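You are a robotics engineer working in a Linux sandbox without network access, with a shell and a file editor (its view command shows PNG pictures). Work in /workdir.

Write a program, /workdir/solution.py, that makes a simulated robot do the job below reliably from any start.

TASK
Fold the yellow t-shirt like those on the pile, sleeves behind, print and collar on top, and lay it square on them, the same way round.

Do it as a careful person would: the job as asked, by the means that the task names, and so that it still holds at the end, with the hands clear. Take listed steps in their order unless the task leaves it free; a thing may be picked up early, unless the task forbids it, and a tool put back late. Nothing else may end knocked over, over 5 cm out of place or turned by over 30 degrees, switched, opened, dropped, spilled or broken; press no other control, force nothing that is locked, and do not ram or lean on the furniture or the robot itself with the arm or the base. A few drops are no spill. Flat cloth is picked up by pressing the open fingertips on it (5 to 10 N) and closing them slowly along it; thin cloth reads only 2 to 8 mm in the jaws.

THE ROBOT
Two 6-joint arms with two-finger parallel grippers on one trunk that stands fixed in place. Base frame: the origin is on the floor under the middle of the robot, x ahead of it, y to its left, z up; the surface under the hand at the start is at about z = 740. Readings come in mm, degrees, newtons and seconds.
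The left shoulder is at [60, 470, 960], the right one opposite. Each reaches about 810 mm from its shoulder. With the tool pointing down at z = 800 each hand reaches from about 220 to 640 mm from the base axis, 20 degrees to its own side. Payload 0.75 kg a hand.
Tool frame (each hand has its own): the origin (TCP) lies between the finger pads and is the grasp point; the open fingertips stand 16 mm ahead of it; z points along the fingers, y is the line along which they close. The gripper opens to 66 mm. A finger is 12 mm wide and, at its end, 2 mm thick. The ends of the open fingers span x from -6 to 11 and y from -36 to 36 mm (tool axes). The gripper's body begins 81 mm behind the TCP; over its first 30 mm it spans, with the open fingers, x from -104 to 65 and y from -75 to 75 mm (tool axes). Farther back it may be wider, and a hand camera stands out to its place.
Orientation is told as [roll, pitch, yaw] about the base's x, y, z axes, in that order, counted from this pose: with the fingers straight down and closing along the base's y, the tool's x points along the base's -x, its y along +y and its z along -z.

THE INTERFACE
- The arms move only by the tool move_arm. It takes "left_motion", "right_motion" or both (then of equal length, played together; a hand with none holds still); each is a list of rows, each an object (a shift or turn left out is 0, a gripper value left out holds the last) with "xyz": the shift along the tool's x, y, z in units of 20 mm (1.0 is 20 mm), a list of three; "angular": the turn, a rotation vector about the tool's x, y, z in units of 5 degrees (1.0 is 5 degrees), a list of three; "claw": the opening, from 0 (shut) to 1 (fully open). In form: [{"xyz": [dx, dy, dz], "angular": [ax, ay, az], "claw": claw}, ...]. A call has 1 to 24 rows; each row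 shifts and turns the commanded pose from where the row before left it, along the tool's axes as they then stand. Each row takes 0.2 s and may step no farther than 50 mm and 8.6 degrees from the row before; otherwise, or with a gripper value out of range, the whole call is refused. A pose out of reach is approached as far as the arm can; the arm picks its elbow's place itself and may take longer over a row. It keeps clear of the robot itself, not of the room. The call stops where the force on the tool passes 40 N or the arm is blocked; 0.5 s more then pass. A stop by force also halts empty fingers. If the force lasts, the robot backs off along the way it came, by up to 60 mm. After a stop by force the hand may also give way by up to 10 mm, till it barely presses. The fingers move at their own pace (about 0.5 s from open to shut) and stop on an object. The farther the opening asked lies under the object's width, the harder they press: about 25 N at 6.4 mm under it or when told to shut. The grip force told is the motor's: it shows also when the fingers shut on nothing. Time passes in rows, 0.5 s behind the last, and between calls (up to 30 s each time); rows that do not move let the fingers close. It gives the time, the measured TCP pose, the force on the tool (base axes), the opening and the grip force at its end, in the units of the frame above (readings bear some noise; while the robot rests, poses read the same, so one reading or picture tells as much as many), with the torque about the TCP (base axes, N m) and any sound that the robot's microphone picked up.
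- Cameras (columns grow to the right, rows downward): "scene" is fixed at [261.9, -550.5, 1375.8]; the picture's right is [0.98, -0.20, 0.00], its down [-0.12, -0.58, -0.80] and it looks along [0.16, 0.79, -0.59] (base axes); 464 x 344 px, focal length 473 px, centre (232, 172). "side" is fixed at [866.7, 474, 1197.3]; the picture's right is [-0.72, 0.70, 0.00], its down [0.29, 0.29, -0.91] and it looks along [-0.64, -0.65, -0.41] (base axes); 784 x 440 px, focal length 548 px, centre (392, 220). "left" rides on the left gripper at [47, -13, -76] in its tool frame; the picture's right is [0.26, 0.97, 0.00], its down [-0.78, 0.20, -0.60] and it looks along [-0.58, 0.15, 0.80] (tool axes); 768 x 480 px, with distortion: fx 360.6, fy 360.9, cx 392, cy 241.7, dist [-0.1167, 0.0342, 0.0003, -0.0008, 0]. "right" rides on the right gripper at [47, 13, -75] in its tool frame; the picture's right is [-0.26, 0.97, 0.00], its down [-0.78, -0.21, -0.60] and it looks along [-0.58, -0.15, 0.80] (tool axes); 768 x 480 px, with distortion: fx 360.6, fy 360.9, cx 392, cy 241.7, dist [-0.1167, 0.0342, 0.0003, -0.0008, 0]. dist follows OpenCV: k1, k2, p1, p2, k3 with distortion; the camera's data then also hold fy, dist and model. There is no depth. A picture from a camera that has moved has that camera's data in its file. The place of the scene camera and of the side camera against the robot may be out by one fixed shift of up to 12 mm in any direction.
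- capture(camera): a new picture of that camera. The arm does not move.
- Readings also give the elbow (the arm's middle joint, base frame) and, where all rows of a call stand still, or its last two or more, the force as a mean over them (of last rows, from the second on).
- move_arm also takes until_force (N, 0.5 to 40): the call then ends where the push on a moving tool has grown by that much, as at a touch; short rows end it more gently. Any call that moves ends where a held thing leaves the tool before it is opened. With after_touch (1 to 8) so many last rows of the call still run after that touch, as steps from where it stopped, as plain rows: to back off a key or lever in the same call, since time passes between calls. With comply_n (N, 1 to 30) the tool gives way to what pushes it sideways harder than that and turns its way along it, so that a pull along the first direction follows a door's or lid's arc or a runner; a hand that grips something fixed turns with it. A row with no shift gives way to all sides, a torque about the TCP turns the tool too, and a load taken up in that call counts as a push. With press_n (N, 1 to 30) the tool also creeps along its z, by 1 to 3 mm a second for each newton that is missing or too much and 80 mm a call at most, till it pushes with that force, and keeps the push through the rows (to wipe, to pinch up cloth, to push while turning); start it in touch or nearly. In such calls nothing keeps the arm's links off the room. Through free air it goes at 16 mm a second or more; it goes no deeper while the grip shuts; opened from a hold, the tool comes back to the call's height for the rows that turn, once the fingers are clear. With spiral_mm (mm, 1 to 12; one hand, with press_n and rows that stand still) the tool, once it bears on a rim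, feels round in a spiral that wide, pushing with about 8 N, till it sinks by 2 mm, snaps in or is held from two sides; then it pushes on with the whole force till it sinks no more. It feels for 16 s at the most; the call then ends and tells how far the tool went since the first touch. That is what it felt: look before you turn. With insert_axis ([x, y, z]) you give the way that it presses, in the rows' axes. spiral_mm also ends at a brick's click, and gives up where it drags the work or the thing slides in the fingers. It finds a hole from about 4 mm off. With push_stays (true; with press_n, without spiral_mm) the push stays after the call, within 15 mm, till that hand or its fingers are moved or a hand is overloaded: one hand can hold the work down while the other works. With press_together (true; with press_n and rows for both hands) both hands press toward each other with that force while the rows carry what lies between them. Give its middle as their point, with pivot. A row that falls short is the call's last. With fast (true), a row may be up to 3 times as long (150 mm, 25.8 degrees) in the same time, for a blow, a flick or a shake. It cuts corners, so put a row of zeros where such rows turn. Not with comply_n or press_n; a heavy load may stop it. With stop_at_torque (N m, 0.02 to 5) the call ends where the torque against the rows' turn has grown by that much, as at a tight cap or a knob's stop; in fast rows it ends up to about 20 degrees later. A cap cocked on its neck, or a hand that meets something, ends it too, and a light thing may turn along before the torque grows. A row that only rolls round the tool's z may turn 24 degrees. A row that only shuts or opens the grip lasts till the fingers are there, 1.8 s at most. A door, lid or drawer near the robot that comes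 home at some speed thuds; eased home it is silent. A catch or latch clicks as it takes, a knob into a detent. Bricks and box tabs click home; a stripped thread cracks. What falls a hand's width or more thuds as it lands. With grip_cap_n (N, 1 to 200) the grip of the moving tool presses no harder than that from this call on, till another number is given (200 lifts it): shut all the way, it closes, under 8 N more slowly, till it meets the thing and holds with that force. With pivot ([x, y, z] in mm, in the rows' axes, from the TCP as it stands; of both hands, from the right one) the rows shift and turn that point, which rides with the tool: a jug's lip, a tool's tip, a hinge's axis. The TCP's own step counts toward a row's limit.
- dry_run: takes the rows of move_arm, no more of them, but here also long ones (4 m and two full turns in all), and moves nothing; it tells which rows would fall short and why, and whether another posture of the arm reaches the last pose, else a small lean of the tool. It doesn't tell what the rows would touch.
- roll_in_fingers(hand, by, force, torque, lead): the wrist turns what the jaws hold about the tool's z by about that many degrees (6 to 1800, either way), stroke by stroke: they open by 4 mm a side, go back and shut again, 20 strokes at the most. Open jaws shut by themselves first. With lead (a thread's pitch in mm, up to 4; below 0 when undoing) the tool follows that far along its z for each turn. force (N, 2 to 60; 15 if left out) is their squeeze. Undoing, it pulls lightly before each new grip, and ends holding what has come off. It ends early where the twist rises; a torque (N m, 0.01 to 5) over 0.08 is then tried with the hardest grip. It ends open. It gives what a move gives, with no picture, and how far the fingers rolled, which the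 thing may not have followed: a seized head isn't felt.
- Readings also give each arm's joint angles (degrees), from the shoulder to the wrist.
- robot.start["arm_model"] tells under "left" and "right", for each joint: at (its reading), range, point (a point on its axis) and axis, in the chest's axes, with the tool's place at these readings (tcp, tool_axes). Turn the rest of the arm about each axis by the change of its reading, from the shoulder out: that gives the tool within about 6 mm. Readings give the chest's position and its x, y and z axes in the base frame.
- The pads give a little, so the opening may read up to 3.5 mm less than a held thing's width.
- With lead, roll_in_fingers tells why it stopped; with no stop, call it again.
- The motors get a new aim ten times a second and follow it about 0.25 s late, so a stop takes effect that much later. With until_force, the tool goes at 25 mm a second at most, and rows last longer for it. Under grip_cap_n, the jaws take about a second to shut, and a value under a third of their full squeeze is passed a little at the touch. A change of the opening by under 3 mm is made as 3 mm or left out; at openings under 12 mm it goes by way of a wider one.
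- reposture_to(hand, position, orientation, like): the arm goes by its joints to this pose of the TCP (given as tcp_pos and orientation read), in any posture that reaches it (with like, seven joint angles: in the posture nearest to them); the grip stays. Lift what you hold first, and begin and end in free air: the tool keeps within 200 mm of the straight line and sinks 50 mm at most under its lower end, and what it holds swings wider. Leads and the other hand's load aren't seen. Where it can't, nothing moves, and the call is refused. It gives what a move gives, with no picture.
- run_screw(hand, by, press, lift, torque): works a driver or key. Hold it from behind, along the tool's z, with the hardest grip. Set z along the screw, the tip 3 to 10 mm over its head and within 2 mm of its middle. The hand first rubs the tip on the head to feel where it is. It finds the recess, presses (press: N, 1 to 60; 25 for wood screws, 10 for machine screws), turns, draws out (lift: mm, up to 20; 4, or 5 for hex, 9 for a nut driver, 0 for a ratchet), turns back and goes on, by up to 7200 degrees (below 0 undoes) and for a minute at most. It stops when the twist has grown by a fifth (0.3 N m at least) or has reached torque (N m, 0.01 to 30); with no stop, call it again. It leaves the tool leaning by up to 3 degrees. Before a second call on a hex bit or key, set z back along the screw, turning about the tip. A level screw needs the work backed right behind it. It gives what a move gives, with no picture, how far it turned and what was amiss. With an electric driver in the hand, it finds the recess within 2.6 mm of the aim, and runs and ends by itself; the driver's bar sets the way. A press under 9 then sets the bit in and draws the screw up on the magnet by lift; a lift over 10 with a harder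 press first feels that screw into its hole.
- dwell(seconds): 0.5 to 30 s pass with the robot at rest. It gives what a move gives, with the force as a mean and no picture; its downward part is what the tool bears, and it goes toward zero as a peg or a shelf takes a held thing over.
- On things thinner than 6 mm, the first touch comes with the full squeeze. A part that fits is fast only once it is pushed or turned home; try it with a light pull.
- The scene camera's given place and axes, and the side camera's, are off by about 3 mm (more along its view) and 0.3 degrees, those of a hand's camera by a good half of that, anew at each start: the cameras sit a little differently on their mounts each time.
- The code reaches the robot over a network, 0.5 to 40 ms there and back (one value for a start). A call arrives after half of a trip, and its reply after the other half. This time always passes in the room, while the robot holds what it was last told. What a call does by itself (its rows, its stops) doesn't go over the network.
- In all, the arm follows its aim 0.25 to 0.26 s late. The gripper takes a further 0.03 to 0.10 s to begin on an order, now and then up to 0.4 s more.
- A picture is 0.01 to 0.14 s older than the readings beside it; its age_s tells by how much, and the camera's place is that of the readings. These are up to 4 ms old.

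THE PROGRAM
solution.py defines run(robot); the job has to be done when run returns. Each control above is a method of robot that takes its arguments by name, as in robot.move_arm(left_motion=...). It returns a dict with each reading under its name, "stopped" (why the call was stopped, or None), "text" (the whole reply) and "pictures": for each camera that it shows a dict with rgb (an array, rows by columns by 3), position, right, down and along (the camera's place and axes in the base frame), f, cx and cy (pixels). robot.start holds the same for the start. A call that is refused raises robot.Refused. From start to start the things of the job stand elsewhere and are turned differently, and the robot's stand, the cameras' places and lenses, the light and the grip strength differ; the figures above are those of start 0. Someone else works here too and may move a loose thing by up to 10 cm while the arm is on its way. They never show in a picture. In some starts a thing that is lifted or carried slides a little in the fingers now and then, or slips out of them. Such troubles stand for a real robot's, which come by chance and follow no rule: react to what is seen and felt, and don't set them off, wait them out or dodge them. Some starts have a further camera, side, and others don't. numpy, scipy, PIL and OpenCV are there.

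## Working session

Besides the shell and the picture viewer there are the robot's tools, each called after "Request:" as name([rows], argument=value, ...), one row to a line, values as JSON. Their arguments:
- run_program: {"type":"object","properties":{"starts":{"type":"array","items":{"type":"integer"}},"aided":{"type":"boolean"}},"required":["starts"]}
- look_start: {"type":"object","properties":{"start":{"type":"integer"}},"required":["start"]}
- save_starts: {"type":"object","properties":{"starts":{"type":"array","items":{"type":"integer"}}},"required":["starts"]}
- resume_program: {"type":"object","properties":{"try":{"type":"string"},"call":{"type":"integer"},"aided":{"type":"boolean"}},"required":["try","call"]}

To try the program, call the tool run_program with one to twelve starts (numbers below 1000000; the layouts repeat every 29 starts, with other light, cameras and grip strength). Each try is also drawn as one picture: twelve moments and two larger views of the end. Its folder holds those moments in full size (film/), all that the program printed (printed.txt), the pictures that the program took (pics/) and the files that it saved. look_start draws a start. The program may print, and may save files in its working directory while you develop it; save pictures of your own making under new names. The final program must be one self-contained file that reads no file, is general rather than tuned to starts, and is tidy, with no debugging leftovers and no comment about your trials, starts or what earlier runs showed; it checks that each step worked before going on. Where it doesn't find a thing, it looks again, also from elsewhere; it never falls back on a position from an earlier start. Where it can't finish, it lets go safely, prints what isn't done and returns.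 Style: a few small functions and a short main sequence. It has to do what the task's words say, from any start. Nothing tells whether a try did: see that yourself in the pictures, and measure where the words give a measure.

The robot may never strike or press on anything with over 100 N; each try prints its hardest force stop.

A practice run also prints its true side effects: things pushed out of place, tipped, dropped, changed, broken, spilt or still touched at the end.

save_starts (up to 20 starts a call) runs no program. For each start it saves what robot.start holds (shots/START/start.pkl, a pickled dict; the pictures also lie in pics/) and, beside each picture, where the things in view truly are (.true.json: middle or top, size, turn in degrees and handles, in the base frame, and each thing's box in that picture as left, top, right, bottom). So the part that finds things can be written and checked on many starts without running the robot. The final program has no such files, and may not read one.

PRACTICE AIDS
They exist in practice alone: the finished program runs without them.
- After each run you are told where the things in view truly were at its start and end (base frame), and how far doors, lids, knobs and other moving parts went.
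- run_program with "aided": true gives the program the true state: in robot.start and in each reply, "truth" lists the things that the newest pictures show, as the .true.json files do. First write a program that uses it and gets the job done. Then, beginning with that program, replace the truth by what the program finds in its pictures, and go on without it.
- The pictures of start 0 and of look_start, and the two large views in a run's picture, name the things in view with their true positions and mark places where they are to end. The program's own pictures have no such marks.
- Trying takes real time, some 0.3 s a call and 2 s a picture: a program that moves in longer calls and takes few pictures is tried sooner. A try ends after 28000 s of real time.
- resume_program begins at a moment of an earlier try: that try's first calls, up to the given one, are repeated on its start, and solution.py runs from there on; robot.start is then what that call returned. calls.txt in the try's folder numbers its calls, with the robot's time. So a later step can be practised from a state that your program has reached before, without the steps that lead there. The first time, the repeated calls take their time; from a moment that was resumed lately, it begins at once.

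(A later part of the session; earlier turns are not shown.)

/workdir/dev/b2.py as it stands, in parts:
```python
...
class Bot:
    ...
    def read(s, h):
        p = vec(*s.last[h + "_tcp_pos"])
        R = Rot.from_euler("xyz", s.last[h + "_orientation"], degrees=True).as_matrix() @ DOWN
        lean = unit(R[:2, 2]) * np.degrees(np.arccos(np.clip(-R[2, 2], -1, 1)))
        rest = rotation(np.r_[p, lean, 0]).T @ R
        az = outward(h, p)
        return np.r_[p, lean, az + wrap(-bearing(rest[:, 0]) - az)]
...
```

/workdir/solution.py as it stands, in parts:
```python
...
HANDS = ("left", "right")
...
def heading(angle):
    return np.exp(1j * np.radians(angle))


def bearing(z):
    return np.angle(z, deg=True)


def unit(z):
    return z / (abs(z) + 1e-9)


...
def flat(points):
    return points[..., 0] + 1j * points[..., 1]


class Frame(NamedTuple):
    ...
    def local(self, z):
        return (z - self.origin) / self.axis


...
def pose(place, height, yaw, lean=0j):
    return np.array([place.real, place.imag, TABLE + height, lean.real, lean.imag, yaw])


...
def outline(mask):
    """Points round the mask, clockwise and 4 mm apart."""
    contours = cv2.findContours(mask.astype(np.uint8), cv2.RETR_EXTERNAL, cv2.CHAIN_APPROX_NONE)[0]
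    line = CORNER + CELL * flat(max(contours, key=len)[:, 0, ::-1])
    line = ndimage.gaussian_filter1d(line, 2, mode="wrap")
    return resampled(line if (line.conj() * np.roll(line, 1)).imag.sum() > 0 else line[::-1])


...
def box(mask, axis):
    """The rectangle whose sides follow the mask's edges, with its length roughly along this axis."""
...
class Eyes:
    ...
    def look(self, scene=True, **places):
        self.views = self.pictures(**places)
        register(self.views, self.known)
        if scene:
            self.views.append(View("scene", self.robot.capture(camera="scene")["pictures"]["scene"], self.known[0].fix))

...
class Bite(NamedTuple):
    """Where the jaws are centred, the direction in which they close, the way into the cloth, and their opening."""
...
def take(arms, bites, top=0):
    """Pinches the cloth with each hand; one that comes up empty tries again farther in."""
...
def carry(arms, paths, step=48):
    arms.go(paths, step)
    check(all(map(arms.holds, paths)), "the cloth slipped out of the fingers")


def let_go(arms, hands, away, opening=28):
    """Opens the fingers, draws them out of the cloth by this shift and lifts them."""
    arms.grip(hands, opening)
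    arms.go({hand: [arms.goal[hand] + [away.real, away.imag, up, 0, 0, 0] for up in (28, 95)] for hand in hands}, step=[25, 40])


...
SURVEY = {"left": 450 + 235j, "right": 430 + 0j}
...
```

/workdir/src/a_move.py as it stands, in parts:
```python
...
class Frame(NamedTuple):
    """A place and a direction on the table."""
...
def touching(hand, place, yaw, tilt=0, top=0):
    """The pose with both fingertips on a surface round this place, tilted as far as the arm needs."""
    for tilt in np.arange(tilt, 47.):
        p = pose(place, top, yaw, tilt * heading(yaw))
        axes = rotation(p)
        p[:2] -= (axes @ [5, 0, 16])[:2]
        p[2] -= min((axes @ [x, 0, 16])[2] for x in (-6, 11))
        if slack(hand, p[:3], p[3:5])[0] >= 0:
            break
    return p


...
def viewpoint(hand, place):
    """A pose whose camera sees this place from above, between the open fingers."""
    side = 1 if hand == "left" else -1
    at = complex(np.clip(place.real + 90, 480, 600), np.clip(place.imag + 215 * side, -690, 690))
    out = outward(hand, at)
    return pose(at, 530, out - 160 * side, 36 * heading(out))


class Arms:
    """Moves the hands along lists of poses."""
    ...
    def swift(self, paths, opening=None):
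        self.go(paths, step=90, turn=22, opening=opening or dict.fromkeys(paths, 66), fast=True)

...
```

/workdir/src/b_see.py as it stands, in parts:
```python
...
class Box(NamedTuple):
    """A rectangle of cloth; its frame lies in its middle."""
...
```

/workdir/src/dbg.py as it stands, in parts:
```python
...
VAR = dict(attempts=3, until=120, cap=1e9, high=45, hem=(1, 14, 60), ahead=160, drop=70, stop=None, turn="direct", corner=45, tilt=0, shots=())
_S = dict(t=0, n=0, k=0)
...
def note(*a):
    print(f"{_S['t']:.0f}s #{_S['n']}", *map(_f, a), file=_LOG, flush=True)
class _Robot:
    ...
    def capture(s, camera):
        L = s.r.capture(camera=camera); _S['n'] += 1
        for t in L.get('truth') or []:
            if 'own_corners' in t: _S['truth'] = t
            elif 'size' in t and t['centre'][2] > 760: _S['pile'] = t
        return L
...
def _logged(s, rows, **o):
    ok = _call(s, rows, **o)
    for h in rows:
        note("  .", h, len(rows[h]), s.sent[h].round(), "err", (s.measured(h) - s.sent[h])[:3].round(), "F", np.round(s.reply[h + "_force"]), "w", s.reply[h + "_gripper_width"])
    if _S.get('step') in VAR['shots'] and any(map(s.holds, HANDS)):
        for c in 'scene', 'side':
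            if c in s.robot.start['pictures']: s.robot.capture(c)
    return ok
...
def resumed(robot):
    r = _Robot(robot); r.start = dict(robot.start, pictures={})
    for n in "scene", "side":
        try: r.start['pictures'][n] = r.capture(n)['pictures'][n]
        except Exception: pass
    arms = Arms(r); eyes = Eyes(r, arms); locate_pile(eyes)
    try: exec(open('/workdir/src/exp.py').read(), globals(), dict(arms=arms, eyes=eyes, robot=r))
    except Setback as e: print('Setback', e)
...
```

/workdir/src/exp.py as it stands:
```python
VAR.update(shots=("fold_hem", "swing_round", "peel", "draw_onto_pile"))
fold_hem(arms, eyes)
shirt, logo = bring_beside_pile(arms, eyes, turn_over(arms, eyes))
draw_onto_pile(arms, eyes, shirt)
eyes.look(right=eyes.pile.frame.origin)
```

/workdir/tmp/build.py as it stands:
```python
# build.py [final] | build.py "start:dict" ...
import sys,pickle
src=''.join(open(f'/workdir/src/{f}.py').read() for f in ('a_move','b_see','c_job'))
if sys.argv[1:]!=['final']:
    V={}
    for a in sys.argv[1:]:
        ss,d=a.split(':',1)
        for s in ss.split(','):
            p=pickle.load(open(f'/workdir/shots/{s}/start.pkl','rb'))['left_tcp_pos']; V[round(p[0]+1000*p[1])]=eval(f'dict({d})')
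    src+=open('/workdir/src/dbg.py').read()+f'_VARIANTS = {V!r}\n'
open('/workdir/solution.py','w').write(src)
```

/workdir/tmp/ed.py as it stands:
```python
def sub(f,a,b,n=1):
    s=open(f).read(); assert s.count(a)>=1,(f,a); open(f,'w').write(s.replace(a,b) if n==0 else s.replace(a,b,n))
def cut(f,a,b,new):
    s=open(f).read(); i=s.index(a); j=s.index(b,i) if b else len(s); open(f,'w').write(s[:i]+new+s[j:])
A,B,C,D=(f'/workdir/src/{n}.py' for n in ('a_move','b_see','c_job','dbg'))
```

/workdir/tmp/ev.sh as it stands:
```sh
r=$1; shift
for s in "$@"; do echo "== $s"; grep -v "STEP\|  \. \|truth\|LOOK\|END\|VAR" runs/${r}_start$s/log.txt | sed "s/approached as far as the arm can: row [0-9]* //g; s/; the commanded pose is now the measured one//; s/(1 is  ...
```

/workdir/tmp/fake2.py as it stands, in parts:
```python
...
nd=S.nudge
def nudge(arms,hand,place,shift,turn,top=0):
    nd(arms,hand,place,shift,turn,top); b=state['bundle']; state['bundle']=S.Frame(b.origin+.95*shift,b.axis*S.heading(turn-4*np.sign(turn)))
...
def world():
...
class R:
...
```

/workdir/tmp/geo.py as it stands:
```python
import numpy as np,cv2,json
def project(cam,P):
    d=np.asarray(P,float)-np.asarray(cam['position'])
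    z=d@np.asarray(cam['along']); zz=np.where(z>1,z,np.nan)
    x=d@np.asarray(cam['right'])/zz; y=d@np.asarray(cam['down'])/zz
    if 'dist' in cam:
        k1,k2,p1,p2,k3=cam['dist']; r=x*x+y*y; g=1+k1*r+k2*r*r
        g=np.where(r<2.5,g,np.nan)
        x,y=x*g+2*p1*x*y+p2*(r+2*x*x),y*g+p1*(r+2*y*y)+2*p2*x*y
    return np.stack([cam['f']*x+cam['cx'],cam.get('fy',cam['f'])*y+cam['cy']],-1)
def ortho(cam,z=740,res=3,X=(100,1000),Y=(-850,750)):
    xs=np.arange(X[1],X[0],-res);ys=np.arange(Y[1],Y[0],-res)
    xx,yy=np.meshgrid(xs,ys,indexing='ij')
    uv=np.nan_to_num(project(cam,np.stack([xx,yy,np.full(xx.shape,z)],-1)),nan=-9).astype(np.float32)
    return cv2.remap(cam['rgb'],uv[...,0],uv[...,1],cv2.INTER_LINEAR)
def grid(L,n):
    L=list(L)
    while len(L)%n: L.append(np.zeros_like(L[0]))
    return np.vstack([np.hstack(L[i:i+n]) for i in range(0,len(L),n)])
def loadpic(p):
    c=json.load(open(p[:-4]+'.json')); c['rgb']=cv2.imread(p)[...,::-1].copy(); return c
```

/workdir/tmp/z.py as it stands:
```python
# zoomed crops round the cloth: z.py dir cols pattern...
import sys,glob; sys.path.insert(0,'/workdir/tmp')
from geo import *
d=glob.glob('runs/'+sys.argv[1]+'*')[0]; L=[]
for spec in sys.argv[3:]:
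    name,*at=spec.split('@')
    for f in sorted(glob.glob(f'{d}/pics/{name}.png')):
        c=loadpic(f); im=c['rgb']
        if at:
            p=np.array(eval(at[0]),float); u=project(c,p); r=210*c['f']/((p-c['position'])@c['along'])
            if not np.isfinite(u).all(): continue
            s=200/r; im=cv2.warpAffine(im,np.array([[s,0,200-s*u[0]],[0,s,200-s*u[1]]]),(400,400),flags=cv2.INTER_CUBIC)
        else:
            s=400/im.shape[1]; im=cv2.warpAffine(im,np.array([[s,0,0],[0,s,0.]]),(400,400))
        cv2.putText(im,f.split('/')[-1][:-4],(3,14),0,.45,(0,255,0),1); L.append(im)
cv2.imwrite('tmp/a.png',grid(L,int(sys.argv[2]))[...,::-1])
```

View /workdir/tmp/a.png

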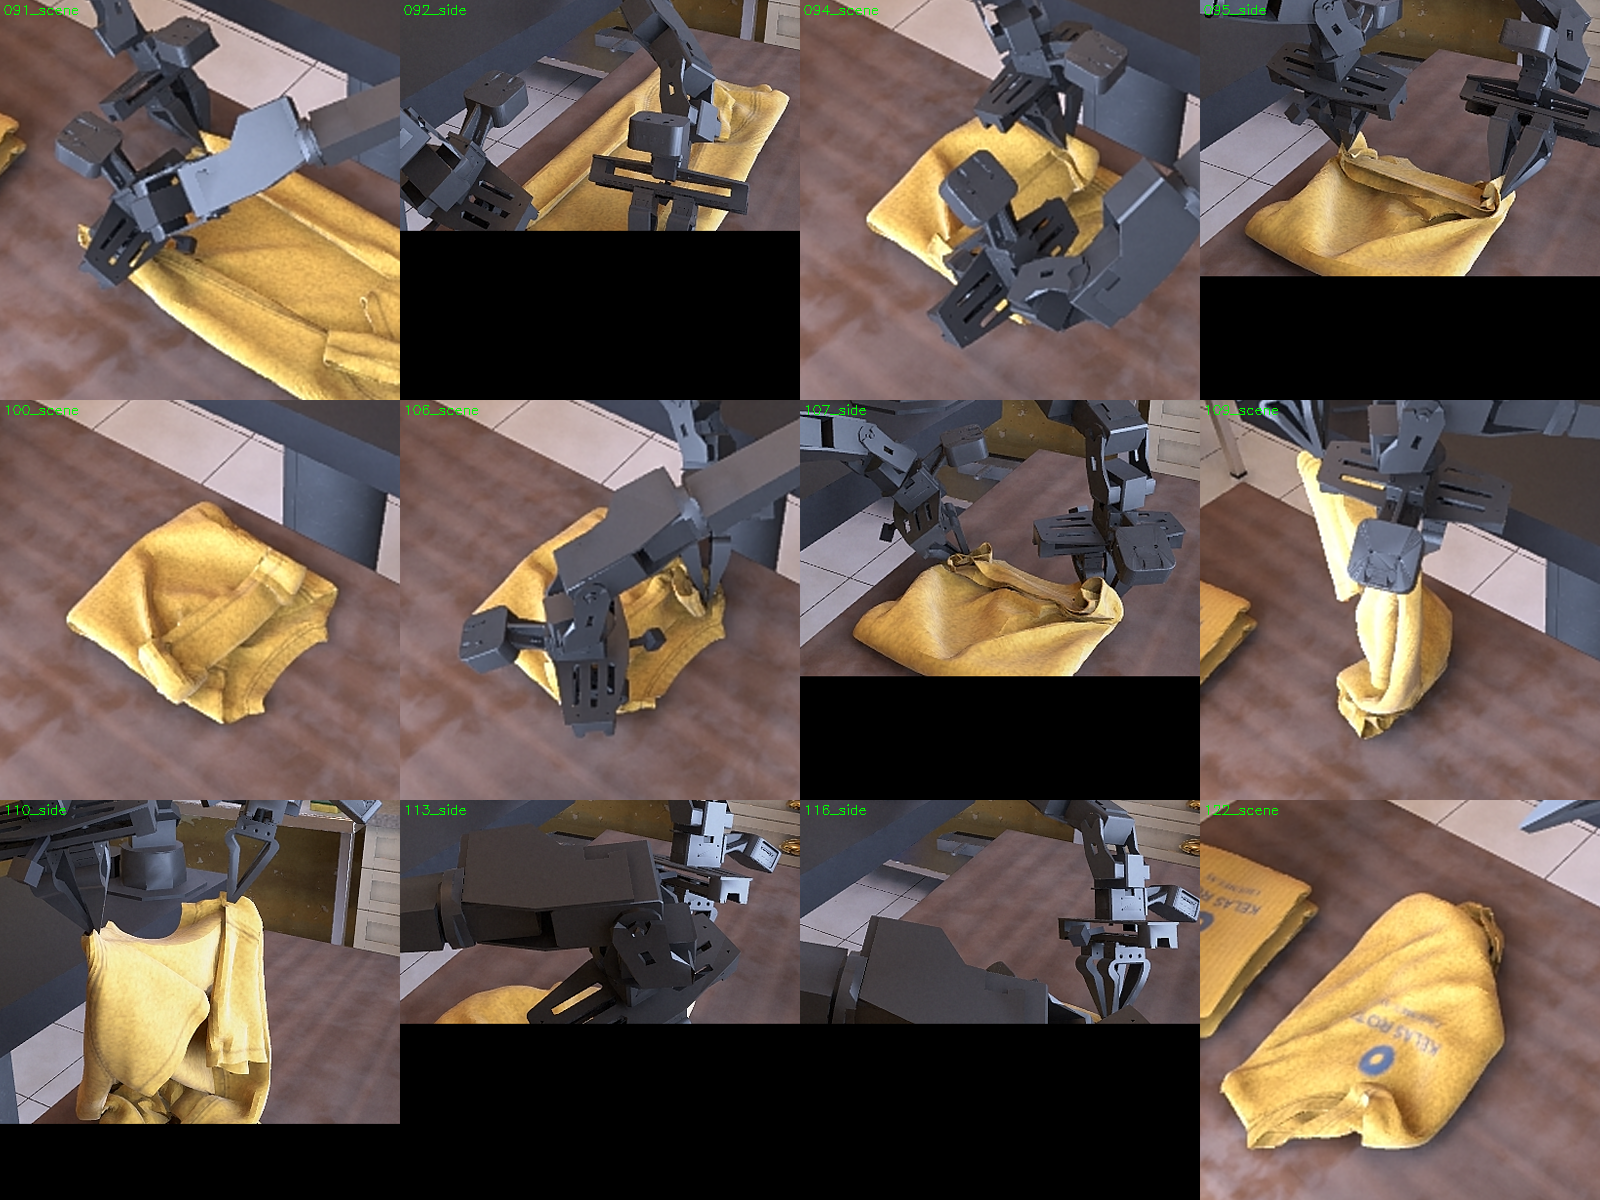

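```bash
cd /workdir; python3 - <<'E'
exec(open('/workdir/tmp/ed.py').read())
sub(D,"try: exec(open('/workdir/src/exp.py').read(), globals(), dict(arms=arms, eyes=eyes, robot=r))",
"""q = open('/workdir/tmp/queue.txt').read().split('\\n'); open('/workdir/tmp/queue.txt', 'w').write('\\n'.join(q[1:])); note('EXP', q[0])
    globals().update(arms=arms, eyes=eyes, robot=r)
    try: exec(open('/workdir/src/exp.py').read() + '\\n' + q[0], globals())""")
sub(D,"if c in s.robot.start['pictures']: s.robot.capture(c)","if c in s.robot.start['pictures']: s.robot.capture(c)")
sub(D,"if _S.get('step') in VAR['shots'] and","if (VAR['shots'] == 1 or _S.get('step') in VAR['shots']) and")
open('/workdir/src/exp.py','w').write('''
def shot():
    for c in 'scene', 'side': robot.capture(c)

def see(axis, place=430 + 60j):
    eyes.look(left=place)
    found = box(eyes.shirt()[0], axis)
    note("bundle", np.round(found.frame.origin), bearing(found.frame.axis), found[1:])
    return found

def hem(inset=13, ahead=160, drop=70, lt=55, away=25):
    eyes.look(**SURVEY)
    mask = eyes.shirt()[0]
    frame, length, width, bulge = strip = box(mask, 1j)
    z = frame.local(outline(mask))
    sides = z.imag[abs(z.real + length / 2 - 25) < 15]
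    axis = frame.axis
    poses = take(arms, {"left": Bite(frame.world(complex(inset - length / 2, sides.min() + 13)), 1j * axis, axis * heading(45), 44, 44),
                        "right": Bite(frame.world(complex(inset - length / 2, sides.max() - 13)), 1j * axis, axis * heading(-45), 44, 40)})
    way = (-10, 120), (-90, 250), (-15, 215), (70, 170), (ahead - 35, 115), (ahead, drop)
    paths = {}
    for hand, side, sag, tilts in ("left", -1, 15, (45, 55, 50, 50, 55, lt)), ("right", 1, 5, (35, 40, 30, 20, 10, 0)):
        start = frame.world(complex(25 - length / 2, frame.local(flat(poses[hand])).imag + 4 * side))
        paths[hand] = [pose(start + a * axis, height + sag * (height > 200), bearing(side * axis), tilt * side * axis)
                       for (a, height), tilt in zip(way, tilts)]
    carry(arms, paths, 35)
    shot()
    let_go(arms, HANDS, away * axis, 40)

def roll(places, d, way, opening=50, tilt=20, away=35, split=2):
    """both hands bite at places, closing along d, and travel (ahead, height, lean forward)"""
    side = unit(places[0] - places[1])
    poses = take(arms, {hand: Bite(p, d, d, opening, tilt) for hand, p in zip(HANDS, places)})
    paths = {hand: [pose(p + a * d, h, bearing(-s * side), -tilt * s * side + lean * d) for a, h, lean in way] for hand, p, s in zip(HANDS, places, (1, -1))}
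    carry(arms, {h: p[:split] for h, p in paths.items()}, 35); shot()
    carry(arms, {h: p[split:] for h, p in paths.items()}, 35); shot()
    let_go(arms, HANDS, away * d, 36)

def turn(b, to, by):
    nudge(arms, "left", b.frame.origin, to - b.frame.origin, by)
    return see(b.frame.axis * heading(by), to)

def E1():
    hem(); b = turn(see(1j), 405 + 30j, 94); f, L, W, _ = b
    roll([f.world(complex(10 - L / 2, s * (W / 2 - 25))) for s in (-1, 1)], f.axis,
         [(-30, 70, 0), (-115, 165, -20), (20, 170, -20), (120, 100, -25), (195, 32, -25)])
    see(1)

def E2():
    hem(6, 190, 55, 70, 35); b = turn(see(1j), 430 + 20j, 94); f, L, W, _ = b
    roll([f.world(complex(L / 2 - 32, s * (W / 2 - 25))) for s in (-1, 1)], -f.axis,
         [(0, 90, 10), (-30, 215, 0), (80, 180, 0), (180, 100, 0), (235, 36, 0)], 62)
    see(1)

def E3():
    hem(6, 190, 55, 70, 35); f, L, W, _ = see(1j)
    roll([f.world(complex(u, 12 - W / 2)) for u in (L / 2 - 50, 25 - L / 2)], 1j * f.axis,
         [(-10, 80, 0), (-60, 180, -15), (40, 170, -20), (130, 100, -25), (185, 34, -25)], 56)
    see(1j)
''')
open('/workdir/tmp/queue.txt','w').write('E1()\nE2()\nE3()\n')
E
python3 tmp/build.py; python3 -c "import ast;ast.parse(open('/workdir/solution.py').read())"; sed -n '/^def resumed/,/^def run/p' src/dbg.py; cat tmp/fake2.py | head -70
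```

```text
def resumed(robot):
    r = _Robot(robot); r.start = dict(robot.start, pictures={})
    for n in "scene", "side":
        try: r.start['pictures'][n] = r.capture(n)['pictures'][n]
        except Exception: pass
    arms = Arms(r); eyes = Eyes(r, arms); locate_pile(eyes)
    q = open('/workdir/tmp/queue.txt').read().split('\n'); open('/workdir/tmp/queue.txt', 'w').write('\n'.join(q[1:])); note('EXP', q[0])
    globals().update(arms=arms, eyes=eyes, robot=r)
    try: exec(open('/workdir/src/exp.py').read() + '\n' + q[0], globals())
    except Setback as e: print('Setback', e)
def run(robot):
import sys,pickle,numpy as np,os,cv2
os.makedirs('/workdir/tmp/f',exist_ok=True); os.chdir('/workdir/tmp/f'); sys.path.insert(0,'/workdir')
from scipy.spatial.transform import Rotation as Rot
import solution as S
C=pickle.load(open('../cuts.pkl','rb')); ST=int(sys.argv[1]); PILE=S.Frame(complex(sys.argv[2]),S.heading(float(sys.argv[3])))
P0=S.Frame(435-327j,S.heading(13))
CAM={'left':([47,-13,-76],[.26,.97,0],[-.78,.2,-.6],[-.58,.15,.8]),'right':([47,13,-75],[-.26,.97,0],[-.78,-.21,-.6],[-.58,-.15,.8])}
rng=np.random.default_rng(0); n=lambda s:(lambda a:a/a.std())(S.blur(rng.normal(size=S.SHAPE),s))
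WOOD=np.dstack([125+5*n(2),98+0*n(2),95+4*n(2)])*(1+.06*n(3))[...,None]
WOOD[(S.GRID.imag>480)|(S.GRID.real<200)]=(120,120,130)
def layer(cut,src=None,dst=None):
    im=np.dstack([cut[0],cut[1]*255]).astype(np.float32)
    if src:
        z=(src.world(dst.local(S.GRID))-S.CORNER)/S.CELL; im=cv2.remap(im,z.imag.astype(np.float32),z.real.astype(np.float32),1)
    return im
state=dict(bundle=S.Frame(410+225j,S.heading(-85)),n=0)
nd=S.nudge
def nudge(arms,hand,place,shift,turn,top=0):
    nd(arms,hand,place,shift,turn,top); b=state['bundle']; state['bundle']=S.Frame(b.origin+.95*shift,b.axis*S.heading(turn-4*np.sign(turn)))
S.nudge=nudge
sw=S.swing_round
def swing(*a):
    g=sw(*a); state['bundle']=g; return g
S.swing_round=swing
def world():
    st=S._S.get('step'); L=[(0,np.dstack([WOOD,np.full(S.SHAPE,255)]).astype(np.float32)),(38,layer(C['pile'],P0,PILE))]
    if st in(None,'locate_pile'): L.append((4,layer(C[ST,0])))
    elif st=='spread': L.append((4,layer((np.zeros((*S.SHAPE,3))+(200,160,70),abs(S.GRID.real-420)<(S.GRID.imag-0).clip(max=100)*.4))))
    elif st=='lay_out': L.append((4,layer(C[ST,1])))
    elif st=='fold_near_side': L.append((4,layer(C[ST,2 if R.grips<5 else 3])))
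    elif st=='fold_hem': L.append((4,layer(C[ST,4])))
    elif st in('turn_over','swing_round'): L.append((4,layer(C['down'])))
    elif st=='bring_beside_pile': L.append((6,layer(C['pile'],P0,state['bundle'])))
    elif st=='square_up':
        if not state['n']: state.update(n=1,bundle=S.Frame(PILE.world(6+12j),PILE.axis*S.heading(6)))
        L.append((50,layer(C['pile'],P0,state['bundle'])))
    return L
def render(p):
    h,w=p['rgb'].shape[:2]; uv=np.stack(np.meshgrid(np.arange(w),np.arange(h)),-1).astype(np.float32)
    K=np.array([[p['f'],0,p['cx']],[0,p.get('fy',p['f']),p['cy']],[0,0,1.]])
    u=cv2.undistortPoints(uv.reshape(-1,1,2),K,np.array(p.get('dist',[0]*5),float)).reshape(h,w,2)
    d=u[...,:1]*p['right']+u[...,1:]*p['down']+p['along']; out=np.zeros((h,w,3))+110
    for z,im in world():
        q=(S.flat(np.array(p['position']))+S.flat(d)*(740+z-p['position'][2])/np.minimum(d[...,2],-.01)-S.CORNER)/S.CELL
        r=cv2.remap(im,q.imag.astype(np.float32),q.real.astype(np.float32),1); a=r[...,3:]/255; out=out*(1-a)+r[...,:3]*a
    return dict(p,rgb=out.clip(0,255).astype(np.uint8))
class R:
    Refused=RuntimeError; grips=0
    def __init__(s):
        s.start=pickle.load(open(f'/workdir/shots/{ST}/start.pkl','rb')); s.t=0; s.w={h:66 for h in S.HANDS}
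        s.p={h:np.array(s.start[h+'_tcp_pos'],float) for h in S.HANDS}
        s.R={h:Rot.from_euler('xyz',s.start[h+'_orientation'],degrees=True).as_matrix()@S.DOWN for h in S.HANDS}
        s.start['pictures']={k:render(v) for k,v in s.start['pictures'].items()}
    def rep(s):
        d=dict(t=round(s.t,1),stopped=None,text='')
        for h in S.HANDS:
            d.update({h+'_tcp_pos':list(s.p[h]),h+'_orientation':list(Rot.from_matrix(s.R[h]@S.DOWN).as_euler('xyz',degrees=True)),h+'_force':0,h+'_gripper_width':s.w[h] or 4,h+'_gripper_force':0 if s.w[h] else 25})
        return d
    def move_arm(s,fast=False,**k):
        if 'grip_cap_n' in k: R.grips+=1; s.t+=1
        N=[len(k[h+'_motion']) for h in S.HANDS if h+'_motion' in k]; assert len(set(N))==1 and N[0]<=24
        for i in range(N[0]):
            for h in S.HANDS:
                if h+'_motion' not in k: continue
                r=k[h+'_motion'][i]; x=np.array(r.get('xyz',[0,0,0]))*20;a=np.array(r.get('angular',[0,0,0]))*5
                assert np.linalg.norm(x)<=(150 if fast else 50) and np.linalg.norm(a)<=(25.8 if fast else 8.6),(x,a)
                s.p[h]=s.p[h]+s.R[h]@x; s.R[h]=s.R[h]@Rot.from_rotvec(a,degrees=True).as_matrix()
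                if 'claw' in r: assert 0<=r['claw']<=1; s.w[h]=r['claw']*66
                q=S.Arms.measured(type('B',(),{'reply':s.rep()}),h); sl=S.slack(h,q[:3],q[3:5])[0]
                B=s.p[h]+np.array([[x,y,z] for x in(-104,65) for y in(-75,75) for z in(-81,-111)])@s.R[h].T
```

Request:
resume_program(try="027_start19", call=59)

```text
start 19: the program ran to its end; ended at 112 s after 9 calls; force stops 0; side effects: none; picture: runs/030_start19/film.png
truly, at the start (base frame, mm): yellow t-shirt middle [471.0, 334.0, 777.0], its own corners (two of the hem, then the upper outer ends) [[444.0, 373.0, 741.0], [482.0, 339.0, 742.0], [451.0, 230.0, 741.0], [449.0, 298.0, 741.0]], the middle of its top edge [465.0, 301.0, 801.0], 16% lying open; folded yellow t-shirt middle [583.0, -320.0, 771.0], turned -78.0 degrees; folded yellow t-shirt middle [594.0, -307.0, 750.0], turned -81.0 degrees
truly, at the end (base frame, mm): yellow t-shirt middle [439.0, 169.0, 747.0], its own corners (two of the hem, then the upper outer ends) [[499.0, -84.0, 753.0], [381.0, -74.0, 748.0], [480.0, 295.0, 747.0], [463.0, 299.0, 766.0]], the middle of its top edge [452.0, 385.0, 742.0], 54% lying open
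Setback the right hand does not reach the cloth
```

Request:
resume_program(try="027_start19", call=59)

```text
start 19: the program ran to its end; ended at 112 s after 9 calls; force stops 0; side effects: none; picture: runs/031_start19/film.png
truly, at the start (base frame, mm): yellow t-shirt middle [471.0, 334.0, 777.0], its own corners (two of the hem, then the upper outer ends) [[444.0, 373.0, 741.0], [482.0, 339.0, 742.0], [451.0, 230.0, 741.0], [449.0, 298.0, 741.0]], the middle of its top edge [465.0, 301.0, 801.0], 16% lying open; folded yellow t-shirt middle [583.0, -320.0, 771.0], turned -78.0 degrees; folded yellow t-shirt middle [594.0, -307.0, 750.0], turned -81.0 degrees
truly, at the end (base frame, mm): yellow t-shirt middle [439.0, 169.0, 747.0], its own corners (two of the hem, then the upper outer ends) [[499.0, -84.0, 753.0], [381.0, -74.0, 748.0], [480.0, 295.0, 747.0], [463.0, 299.0, 766.0]], the middle of its top edge [452.0, 385.0, 742.0], 54% lying open
Setback the right hand does not reach the cloth
```

Request:
resume_program(try="027_start19", call=59)

```text
start 19: the program ran to its end; ended at 112 s after 9 calls; force stops 0; side effects: none; picture: runs/032_start19/film.png
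truly, at the start (base frame, mm): yellow t-shirt middle [471.0, 334.0, 777.0], its own corners (two of the hem, then the upper outer ends) [[444.0, 373.0, 741.0], [482.0, 339.0, 742.0], [451.0, 230.0, 741.0], [449.0, 298.0, 741.0]], the middle of its top edge [465.0, 301.0, 801.0], 16% lying open; folded yellow t-shirt middle [583.0, -320.0, 771.0], turned -78.0 degrees; folded yellow t-shirt middle [594.0, -307.0, 750.0], turned -81.0 degrees
truly, at the end (base frame, mm): yellow t-shirt middle [439.0, 169.0, 747.0], its own corners (two of the hem, then the upper outer ends) [[499.0, -84.0, 753.0], [381.0, -74.0, 748.0], [480.0, 295.0, 747.0], [463.0, 299.0, 766.0]], the middle of its top edge [452.0, 385.0, 742.0], 54% lying open
Setback the right hand does not reach the cloth
```

```bash
cd /workdir; sed -n 70,100p tmp/fake2.py; python3 - <<'E'
exec(open('/workdir/tmp/ed.py').read())
sub(A,"""    for tilt in np.arange(tilt, 47.):
        p = pose(place, top, yaw, tilt * heading(yaw))""","""    for lean in sorted(range(47), key=lambda lean: abs(lean - tilt)):
        p = pose(place, top, yaw, lean * heading(yaw))""")
E
cat > tmp/fake3.py <<'E'
# dry check of an experiment line: fake3.py "E1()"
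import sys; line=sys.argv[1]; sys.argv=['', '19','590-310j','12']
src=open('/workdir/tmp/fake2.py').read(); src=src[:src.index('class R:')]+src[src.index('class R:'):].split('\nS.run')[0].split('\nr=R')[0]
exec(src)
S.nudge=nd
r=R(); r.capture=lambda c=None,camera=None:{}
class Ey:
    pile=S.Box(PILE,233,210,0); f=S.Frame(435+156j,S.heading(88)); L=470
    def look(s,scene=True,**k): arms.swift({h:S.viewpoint(h,p) for h,p in {**S.ASIDE,**k}.items()})
    def shirt(s):
        z=s.f.local(S.GRID); return (abs(z.real)<s.L/2)&(abs(z.imag)<108),0
ey=Ey(); rb=S._Robot(r); arms=S.Arms(rb)
S.__dict__.update(arms=arms,eyes=ey,robot=rb); exec(open('/workdir/src/exp.py').read(),S.__dict__)
h0=S.hem
def hem(*a,**k): h0(*a,**k); ey.f=S.Frame(420+70j,S.heading(86)); ey.L=235
S.hem=hem
def nudge(a,h,p,sh,t,top=0): nd(a,h,p,sh,t,top); ey.f=S.Frame(ey.f.origin+sh,ey.f.axis*S.heading(t-4*np.sign(t)))
S.nudge=nudge
exec(line,S.__dict__); print('ok',r.t)
E
python3 tmp/build.py; for e in "E1()" "E2()" "E3()"; do python3 tmp/fake3.py "$e" 2>&1 | tail -5; grep '!!' tmp/f/log.txt; done
```

```text
                B=s.p[h]+np.array([[x,y,z] for x in(-104,65) for y in(-75,75) for z in(-81,-111)])@s.R[h].T
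                if sl<-4 or abs(q[5]-S.outward(h,S.flat(q)))>170 or ((B[:,0]<178)&(B[:,2]<860)).any() or B[:,2].min()<735: S.note('  !! path',h,q,sl,B.min(0))
            a,b=[s.p[h]+np.outer([0,-95,-200],s.R[h][:,2]) for h in S.HANDS]
            if np.linalg.norm(a[1:,None]-b[1:],axis=2).min()<175: S.note('  !! close',a[0],b[0],np.linalg.norm(a[1:,None]-b[1:],axis=2).min())
        s.t+=.5+.2*N[0]
        return s.rep()
    def capture(s,camera):
        p=s.start['pictures'][camera]
        if camera in CAM:
            o,r,d,a=[s.R[camera]@np.array(x,float) for x in CAM[camera]]; U,_,W=np.linalg.svd([r,d,a]); r,d,a=U@W; p=dict(p,position=s.p[camera]+o,right=r,down=d,along=a)
        return dict(s.rep(),pictures={camera:render(p)})
S.run(R())
    r=R(); r.capture=lambda c=None,camera=None:{}
  File "<string>", line 53, in __init__
  File "<string>", line 43, in render
  File "<string>", line 27, in world
KeyError: (19, 0)
    r=R(); r.capture=lambda c=None,camera=None:{}
  File "<string>", line 53, in __init__
  File "<string>", line 43, in render
  File "<string>", line 27, in world
KeyError: (19, 0)
    r=R(); r.capture=lambda c=None,camera=None:{}
  File "<string>", line 53, in __init__
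  File "<string>", line 43, in render
  File "<string>", line 27, in world
KeyError: (19, 0)
```

```bash
cd /workdir; sed -i "s/'19','590/'24','590/" tmp/fake3.py; for e in "E1()" "E2()" "E3()"; do python3 tmp/fake3.py "$e" 2>&1 | tail -3; grep '!!' tmp/f/log.txt | cut -c1-150 | head -8;  grep ' \. ' tmp/f/log.txt | tail -16 | cut -c1-70; done
```

```text
ok 41.8
38s #28   !! path right [276.3 -43.5 800.   26.3  18.2  86. ] 11.6 [ 159.5 -148.6  816.1]
38s #28   !! path right [276.3 -43.5 833.5  26.3  18.2  86. ] 19.9 [ 159.5 -148.6  849.6]
30s #19   . left 2 [517. 105. 787.  -1. -20. -94.] err [-0.  0. -0.] F
30s #19   . right 2 [506. -60. 787.   1.  20.  86.] err [-0. -0. -0.] 
31s #20   . left 2 [517. 105. 756.  -1. -20. -94.] err [-0.  0. -0.] F
31s #20   . right 2 [506. -60. 756.   1.  20.  86.] err [-0. -0. -0.] 
33s #21   . left 1 [517. 105. 756.  -1. -20. -94.] err [-0.  0. -0.] F
33s #21   . right 1 [506. -60. 756.   1.  20.  86.] err [-0. -0. -0.] 
35s #22   . left 6 [632.  97. 905.  21. -23. -94.] err [-0.  0. -0.] F
35s #22   . right 6 [621. -67. 905.  25.  21.  86.] err [-0. -0. -0.] 
38s #25   . left 11 [323. 118. 772.  20. -18. -94.] err [-0.  0. -0.] 
38s #25   . right 11 [311. -46. 772.  26.  18.  86.] err [-0. -0. -0.]
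38s #28   . left 1 [323. 118. 772.  20. -18. -94.] err [-0.  0. -0.] F
38s #28   . right 1 [311. -46. 772.  26.  18.  86.] err [-0. -0. -0.] 
40s #29   . left 4 [288. 121. 867.  24. -22. -94.] err [-0.  0. -0.] F
40s #29   . right 4 [276. -44. 867.  26.  18.  86.] err [-0. -0. -0.] 
42s #30   . left 9 [ 520.  275. 1270.   37.  -16. -183.] err [ 0. -0. 
42s #30   . right 9 [ 550. -635. 1270.   41.  -14.  141.] err [0. 0. 0
ok 42.4
31s #19   . left 2 [351. 109. 787.  -1. -20. -94.] err [-0.  0. -0.] F
31s #19   . right 2 [340. -57. 787.   1.  20.  86.] err [-0. -0. -0.] 
32s #20   . left 2 [351. 109. 756.  -1. -20. -94.] err [-0.  0. -0.] F
32s #20   . right 2 [340. -57. 756.   1.  20.  86.] err [-0. -0. -0.] 
34s #21   . left 1 [351. 109. 756.  -1. -20. -94.] err [-0.  0. -0.] F
34s #21   . right 1 [340. -57. 756.   1.  20.  86.] err [-0. -0. -0.] 
36s #22   . left 7 [321. 110. 955.  -1. -20. -94.] err [-0.  0. -0.] F
36s #22   . right 7 [310. -54. 955.   1.  20.  86.] err [-0. -0. -0.] 
38s #25   . left 11 [586.  92. 776.   4. -23. -94.] err [-0.  0. -0.] 
38s #25   . right 11 [574. -73. 776.   5.  22.  86.] err [-0. -0. -0.]
39s #28   . left 1 [586.  92. 776.   4. -23. -94.] err [-0.  0. -0.] F
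39s #28   . right 1 [574. -73. 776.   5.  22.  86.] err [-0. -0. -0.] 
40s #29   . left 4 [621.  89. 871.  15. -27. -94.] err [-0.  0. -0.] F
40s #29   . right 4 [609. -75. 871.  14.  26.  86.] err [-0. -0. -0.] 
42s #30   . left 8 [ 520.  275. 1270.   37.  -16. -183.] err [ 0. -0. 
42s #30   . right 8 [ 550. -635. 1270.   41.  -14.  141.] err [0. 0. 0
ok 31.4
28s #22   !! path right [289.2 -12.9 802.   26.3  18.2  86. ] 18.5 [ 172.4 -118.   818.1]
20s #13   . left 2 [520. 131. 787.  -1. -20. -94.] err [-0.  0. -0.] F
20s #13   . right 2 [509. -29. 787.   1.  20.  86.] err [-0. -0. -0.] 
21s #14   . left 2 [520. 131. 756.  -1. -20. -94.] err [-0.  0. -0.] F
21s #14   . right 2 [509. -29. 756.   1.  20.  86.] err [-0. -0. -0.] 
23s #15   . left 1 [520. 131. 756.  -1. -20. -94.] err [-0.  0. -0.] F
23s #15   . right 1 [509. -29. 756.   1.  20.  86.] err [-0. -0. -0.] 
25s #16   . left 6 [579. 126. 920.  14. -21. -94.] err [-0.  0. -0.] F
25s #16   . right 6 [569. -32. 920.  18.  21.  86.] err [-0. -0. -0.] 
27s #19   . left 10 [335. 143. 774.  19. -18. -94.] err [-0.  0. -0.] 
27s #19   . right 10 [324. -15. 774.  26.  18.  86.] err [-0. -0. -0.]
28s #22   . left 1 [335. 143. 774.  19. -18. -94.] err [-0.  0. -0.] F
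28s #22   . right 1 [324. -15. 774.  26.  18.  86.] err [-0. -0. -0.] 
29s #23   . left 4 [300. 145. 869.  24. -22. -94.] err [-0.  0. -0.] F
29s #23   . right 4 [289. -13. 869.  26.  18.  86.] err [-0. -0. -0.] 
31s #24   . left 9 [ 520.  275. 1270.   37.  -16. -183.] err [ 0. -0. 
31s #24   . right 9 [ 550. -635. 1270.   41.  -14.  141.] err [0. 0. 0
```

```bash
cd /workdir; sed -i 's/(120, 100, -25), (195, 32, -25)/(110, 100, -25), (180, 32, -22)/' src/exp.py; printf 'E1()\nE2()\nE3()\n' > tmp/queue.txt
```

```text
(no output)
```

Request:
resume_program(try="027_start19", call=59)

```text
start 19: the program ran to its end; ended at 159 s after 44 calls; force stops 0; side effects: none; picture: runs/033_start19/film.png
truly, at the start (base frame, mm): yellow t-shirt middle [471.0, 334.0, 777.0], its own corners (two of the hem, then the upper outer ends) [[444.0, 373.0, 741.0], [482.0, 339.0, 742.0], [451.0, 230.0, 741.0], [449.0, 298.0, 741.0]], the middle of its top edge [465.0, 301.0, 801.0], 16% lying open; folded yellow t-shirt middle [583.0, -320.0, 771.0], turned -78.0 degrees; folded yellow t-shirt middle [594.0, -307.0, 750.0], turned -81.0 degrees
truly, at the end (base frame, mm): yellow t-shirt middle [434.0, 36.0, 757.0], its own corners (two of the hem, then the upper outer ends) [[524.0, 42.0, 756.0], [465.0, -29.0, 748.0], [482.0, 57.0, 765.0], [477.0, 30.0, 757.0]], the middle of its top edge [504.0, 21.0, 741.0], 25% lying open
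```

Request:
resume_program(try="027_start19", call=59)

```text
start 19: the program ran to its end; ended at 128 s after 19 calls; force stops 0; side effects: none; picture: runs/034_start19/film.png
truly, at the start (base frame, mm): yellow t-shirt middle [471.0, 334.0, 777.0], its own corners (two of the hem, then the upper outer ends) [[444.0, 373.0, 741.0], [482.0, 339.0, 742.0], [451.0, 230.0, 741.0], [449.0, 298.0, 741.0]], the middle of its top edge [465.0, 301.0, 801.0], 16% lying open; folded yellow t-shirt middle [583.0, -320.0, 771.0], turned -78.0 degrees; folded yellow t-shirt middle [594.0, -307.0, 750.0], turned -81.0 degrees
truly, at the end (base frame, mm): yellow t-shirt middle [426.0, 79.0, 753.0], its own corners (two of the hem, then the upper outer ends) [[516.0, 122.0, 803.0], [364.0, 194.0, 751.0], [460.0, 107.0, 746.0], [444.0, 115.0, 756.0]], the middle of its top edge [431.0, 197.0, 742.0], 29% lying open; folded yellow t-shirt middle [583.0, -320.0, 771.0], turned -78.0 degrees
Setback a pose is out of reach
```

Request:
resume_program(try="027_start19", call=59)

```text
start 19: the program ran to its end; ended at 128 s after 19 calls; force stops 0; side effects: none; picture: runs/035_start19/film.png
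truly, at the start (base frame, mm): yellow t-shirt middle [471.0, 334.0, 777.0], its own corners (two of the hem, then the upper outer ends) [[444.0, 373.0, 741.0], [482.0, 339.0, 742.0], [451.0, 230.0, 741.0], [449.0, 298.0, 741.0]], the middle of its top edge [465.0, 301.0, 801.0], 16% lying open; folded yellow t-shirt middle [583.0, -320.0, 771.0], turned -78.0 degrees; folded yellow t-shirt middle [594.0, -307.0, 750.0], turned -81.0 degrees
truly, at the end (base frame, mm): yellow t-shirt middle [423.0, 77.0, 753.0], its own corners (two of the hem, then the upper outer ends) [[513.0, 122.0, 798.0], [372.0, 194.0, 754.0], [455.0, 105.0, 746.0], [440.0, 114.0, 757.0]], the middle of its top edge [427.0, 195.0, 742.0], 29% lying open; folded yellow t-shirt middle [583.0, -320.0, 771.0], turned -78.0 degrees; folded yellow t-shirt middle [594.0, -307.0, 750.0], turned -81.0 degrees
Setback a pose is out of reach
```

```bash
cd /workdir; cat > tmp/m.py <<'E'
# m.py cols scale RUN_startS[:from] ... : top views of several runs
import sys,glob,cv2,numpy as np,os
sys.path.insert(0,'/workdir/tmp'); from geo import grid
cols,sc=int(sys.argv[1]),float(sys.argv[2]); L=[]
X=eval(os.environ.get('X','(220,680)')); Y=eval(os.environ.get('Y','(-160,300)'))
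for a in sys.argv[3:]:
    r,*k=a.split(':'); F=sorted(glob.glob(f'runs/{r}*/top*.png'))[int(k[0]) if k else 2:]
    for f in F:
        im=cv2.imread(f)[(X[0]-120)//2:(X[1]-120)//2,(Y[0]+780)//2:(Y[1]+780)//2][::-1,::-1]
        im=cv2.resize(im,None,fx=sc,fy=sc,interpolation=cv2.INTER_CUBIC)
        cv2.putText(im,r+':'+os.path.basename(f)[3:5],(3,12),0,.42,(0,255,0)); L.append(im)
cv2.imwrite('tmp/a.png',grid(L,cols))
E
for r in 033 034 035; do sh tmp/ev.sh $r 19; grep " 1 \[" runs/${r}_start19/log.txt | awk '{printf "%s %s; ", $4, $NF}'; echo; done; python3 tmp/m.py 4 1.6 033 034 035
```

```text
== 19
0s #0 clock 18:39:35
106s #5 left edge 570.0
106s #5 EXP E1()
128s #21 bundle (415+73j) 87.2 (238.0 223.7 6.6)
141s #29 bundle (404+39j) 155.5 (233.8 220.9 9.1)
159s #44 bundle (419+30j) -24.3 (206.2 233.9 5.9)
left 4.0; right 4.3; left 39.9; right 40.3; left 5.0; right 5.9; left 36.3; right 35.6; 
== 19
0s #0 clock 18:45:03
106s #5 left edge 570.0
106s #5 EXP E2()
128s #19 !! None ['right hand out of reach, (row 2: the arm is stretched; short by 11.0 mm and 2.0 degrees)']
left 3.6; right 4.3; left 40.3; right 40.3; 
== 19
0s #0 clock 18:47:36
106s #5 left edge 570.0
106s #5 EXP E3()
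128s #19 !! None ['right hand out of reach, (row 2: the arm is stretched; short by 11.0 mm and 2.0 degrees)']
left 4.0; right 5.0; left 39.9; right 39.9; 
```

View /workdir/tmp/a.png

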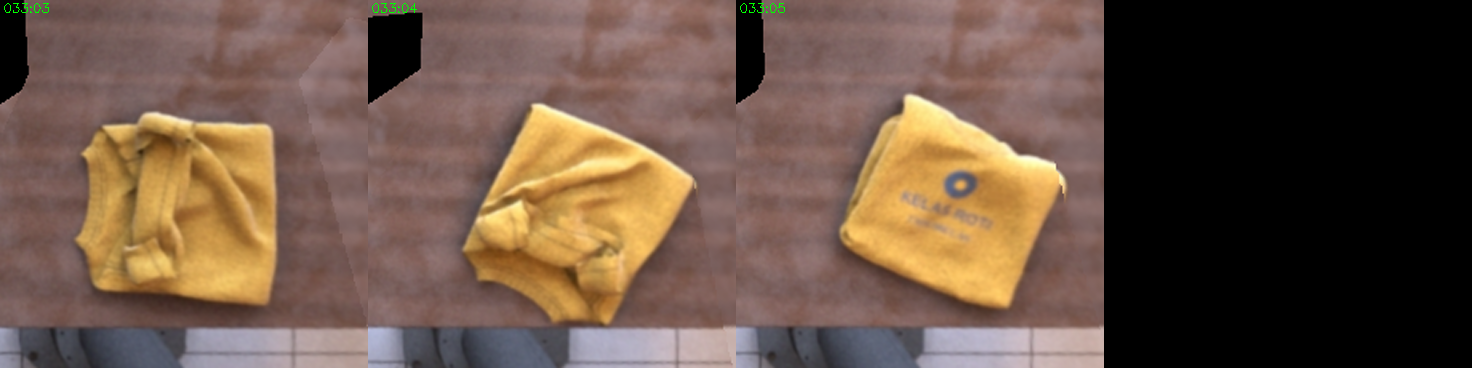

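```bash
cd /workdir; ls runs/033_start19/pics | grep png | tr '\n' ' '; grep " \. " runs/033_start19/log.txt | tail -26 | cut -c1-120;  python3 tmp/z.py 033_start19 4 '09[0-9]_s*@430,50,780' '1*_s*@460,30,800'
```

```text
077_scene.png 078_side.png 080_left.png 081_right.png 084_left.png 085_right.png 086_scene.png 093_scene.png 094_side.png 098_left.png 099_scene.png 107_left.png 108_scene.png 115_scene.png 116_side.png 118_scene.png 119_side.png 123_left.png 124_scene.png 128s #19   . right 10 [ 550. -635. 1270.   41.  -14.  141.] err [ 5.  4. -4.] F [-10.   3.  -9.] w 66.0
131s #22   . left 6 [414.  68. 846.   0.   0. -97.] err [ 4.  7. -8.] F [-6.  7.  0.] w 66.0
132s #23   . left 2 [414.  68. 784.   0.   0. -97.] err [7. 3. 1.] F [-0. -1.  2.] w 66.0
133s #24   . left 2 [408.  65. 755.   0.   0. -97.] err [15.  4. 10.] F [ 0.  2. 11.] w 65.7
137s #25   . left 18 [403.  26. 755.   0.   0.  -3.] err [21. 11.  9.] F [-4.  8. 11.] w 66.0
138s #26   . left 2 [403.  26. 835.   0.   0.  -3.] err [  4.   8. -19.] F [ 1. -0. -4.] w 66.0
141s #27   . left 9 [ 495.  245. 1270.   34.  -17. -187.] err [ 2. -1. -2.] F [-7.  4. -9.] w 66.0
141s #27   . right 9 [ 550. -635. 1270.   41.  -14.  141.] err [ 7.  6. -3.] F [-2.  0. -1.] w 66.0
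144s #30   . left 8 [ 537.   75.  849.   -6.  -23. -104.] err [ 7. 11. -6.] F [-12.   8.   0.] w 49.8
144s #30   . right 8 [466. -83. 849.   8.  18.  66.] err [-3.  7.  5.] F [-7. -6.  0.] w 50.2
145s #31   . left 2 [ 537.   75.  787.   -6.  -23. -104.] err [10.  6.  4.] F [-1.  1.  2.] w 49.8
145s #31   . right 2 [466. -83. 787.   8.  18.  66.] err [ 4. 13. 11.] F [0. 1. 3.] w 50.2
146s #32   . left 3 [ 527.   68.  752.   -6.  -23. -104.] err [16.  7. 13.] F [ 8. -2. 12.] w 50.2
146s #32   . right 3 [461. -95. 745.   8.  18.  66.] err [ 6. 17. 17.] F [0. 1. 8.] w 50.2
148s #33   . left 1 [ 527.   68.  752.   -6.  -23. -104.] err [14.  2. 13.] F [ 4. -1. 10.] w 5.0
148s #33   . right 1 [461. -95. 745.   8.  18.  66.] err [ 6. 19. 18.] F [2. 3. 9.] w 5.9
150s #34   . left 7 [ 641.   25.  905.   30.  -37. -114.] err [  6.   5. -14.] F [ 2. -2. -1.] w 4.3
150s #34   . right 7 [ 571. -130.  905.   26.   10.   66.] err [ -0.  10. -16.] F [ 0. -0. -4.] w 5.6
153s #37   . left 12 [ 373.  148.  772.   12.  -27. -114.] err [11.  7.  2.] F [ 2. -1.  2.] w 4.0
153s #37   . right 12 [302.  -8. 772.  28.   9.  66.] err [8. 9. 9.] F [1. 1. 3.] w 5.6
154s #40   . left 1 [ 373.  148.  772.   12.  -27. -114.] err [10.  8.  2.] F [ 1. -0.  1.] w 36.3
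154s #40   . right 1 [302.  -8. 772.  28.   9.  66.] err [7. 9. 8.] F [0. 2. 2.] w 35.6
155s #41   . left 4 [ 341.  162.  867.   12.  -27. -114.] err [ 2.  9. -9.] F [ 0.  0. -4.] w 36.0
155s #41   . right 4 [270.   6. 867.  28.   9.  66.] err [  6.   2. -11.] F [ 1. -0. -5.] w 35.6
159s #42   . left 9 [ 520.  275. 1270.   37.  -16. -183.] err [ 3. -0.  1.] F [-3.  2. -3.] w 66.0
159s #42   . right 9 [ 550. -635. 1270.   41.  -14.  141.] err [14.  2.  1.] F [-4.  2. -3.] w 66.0
```

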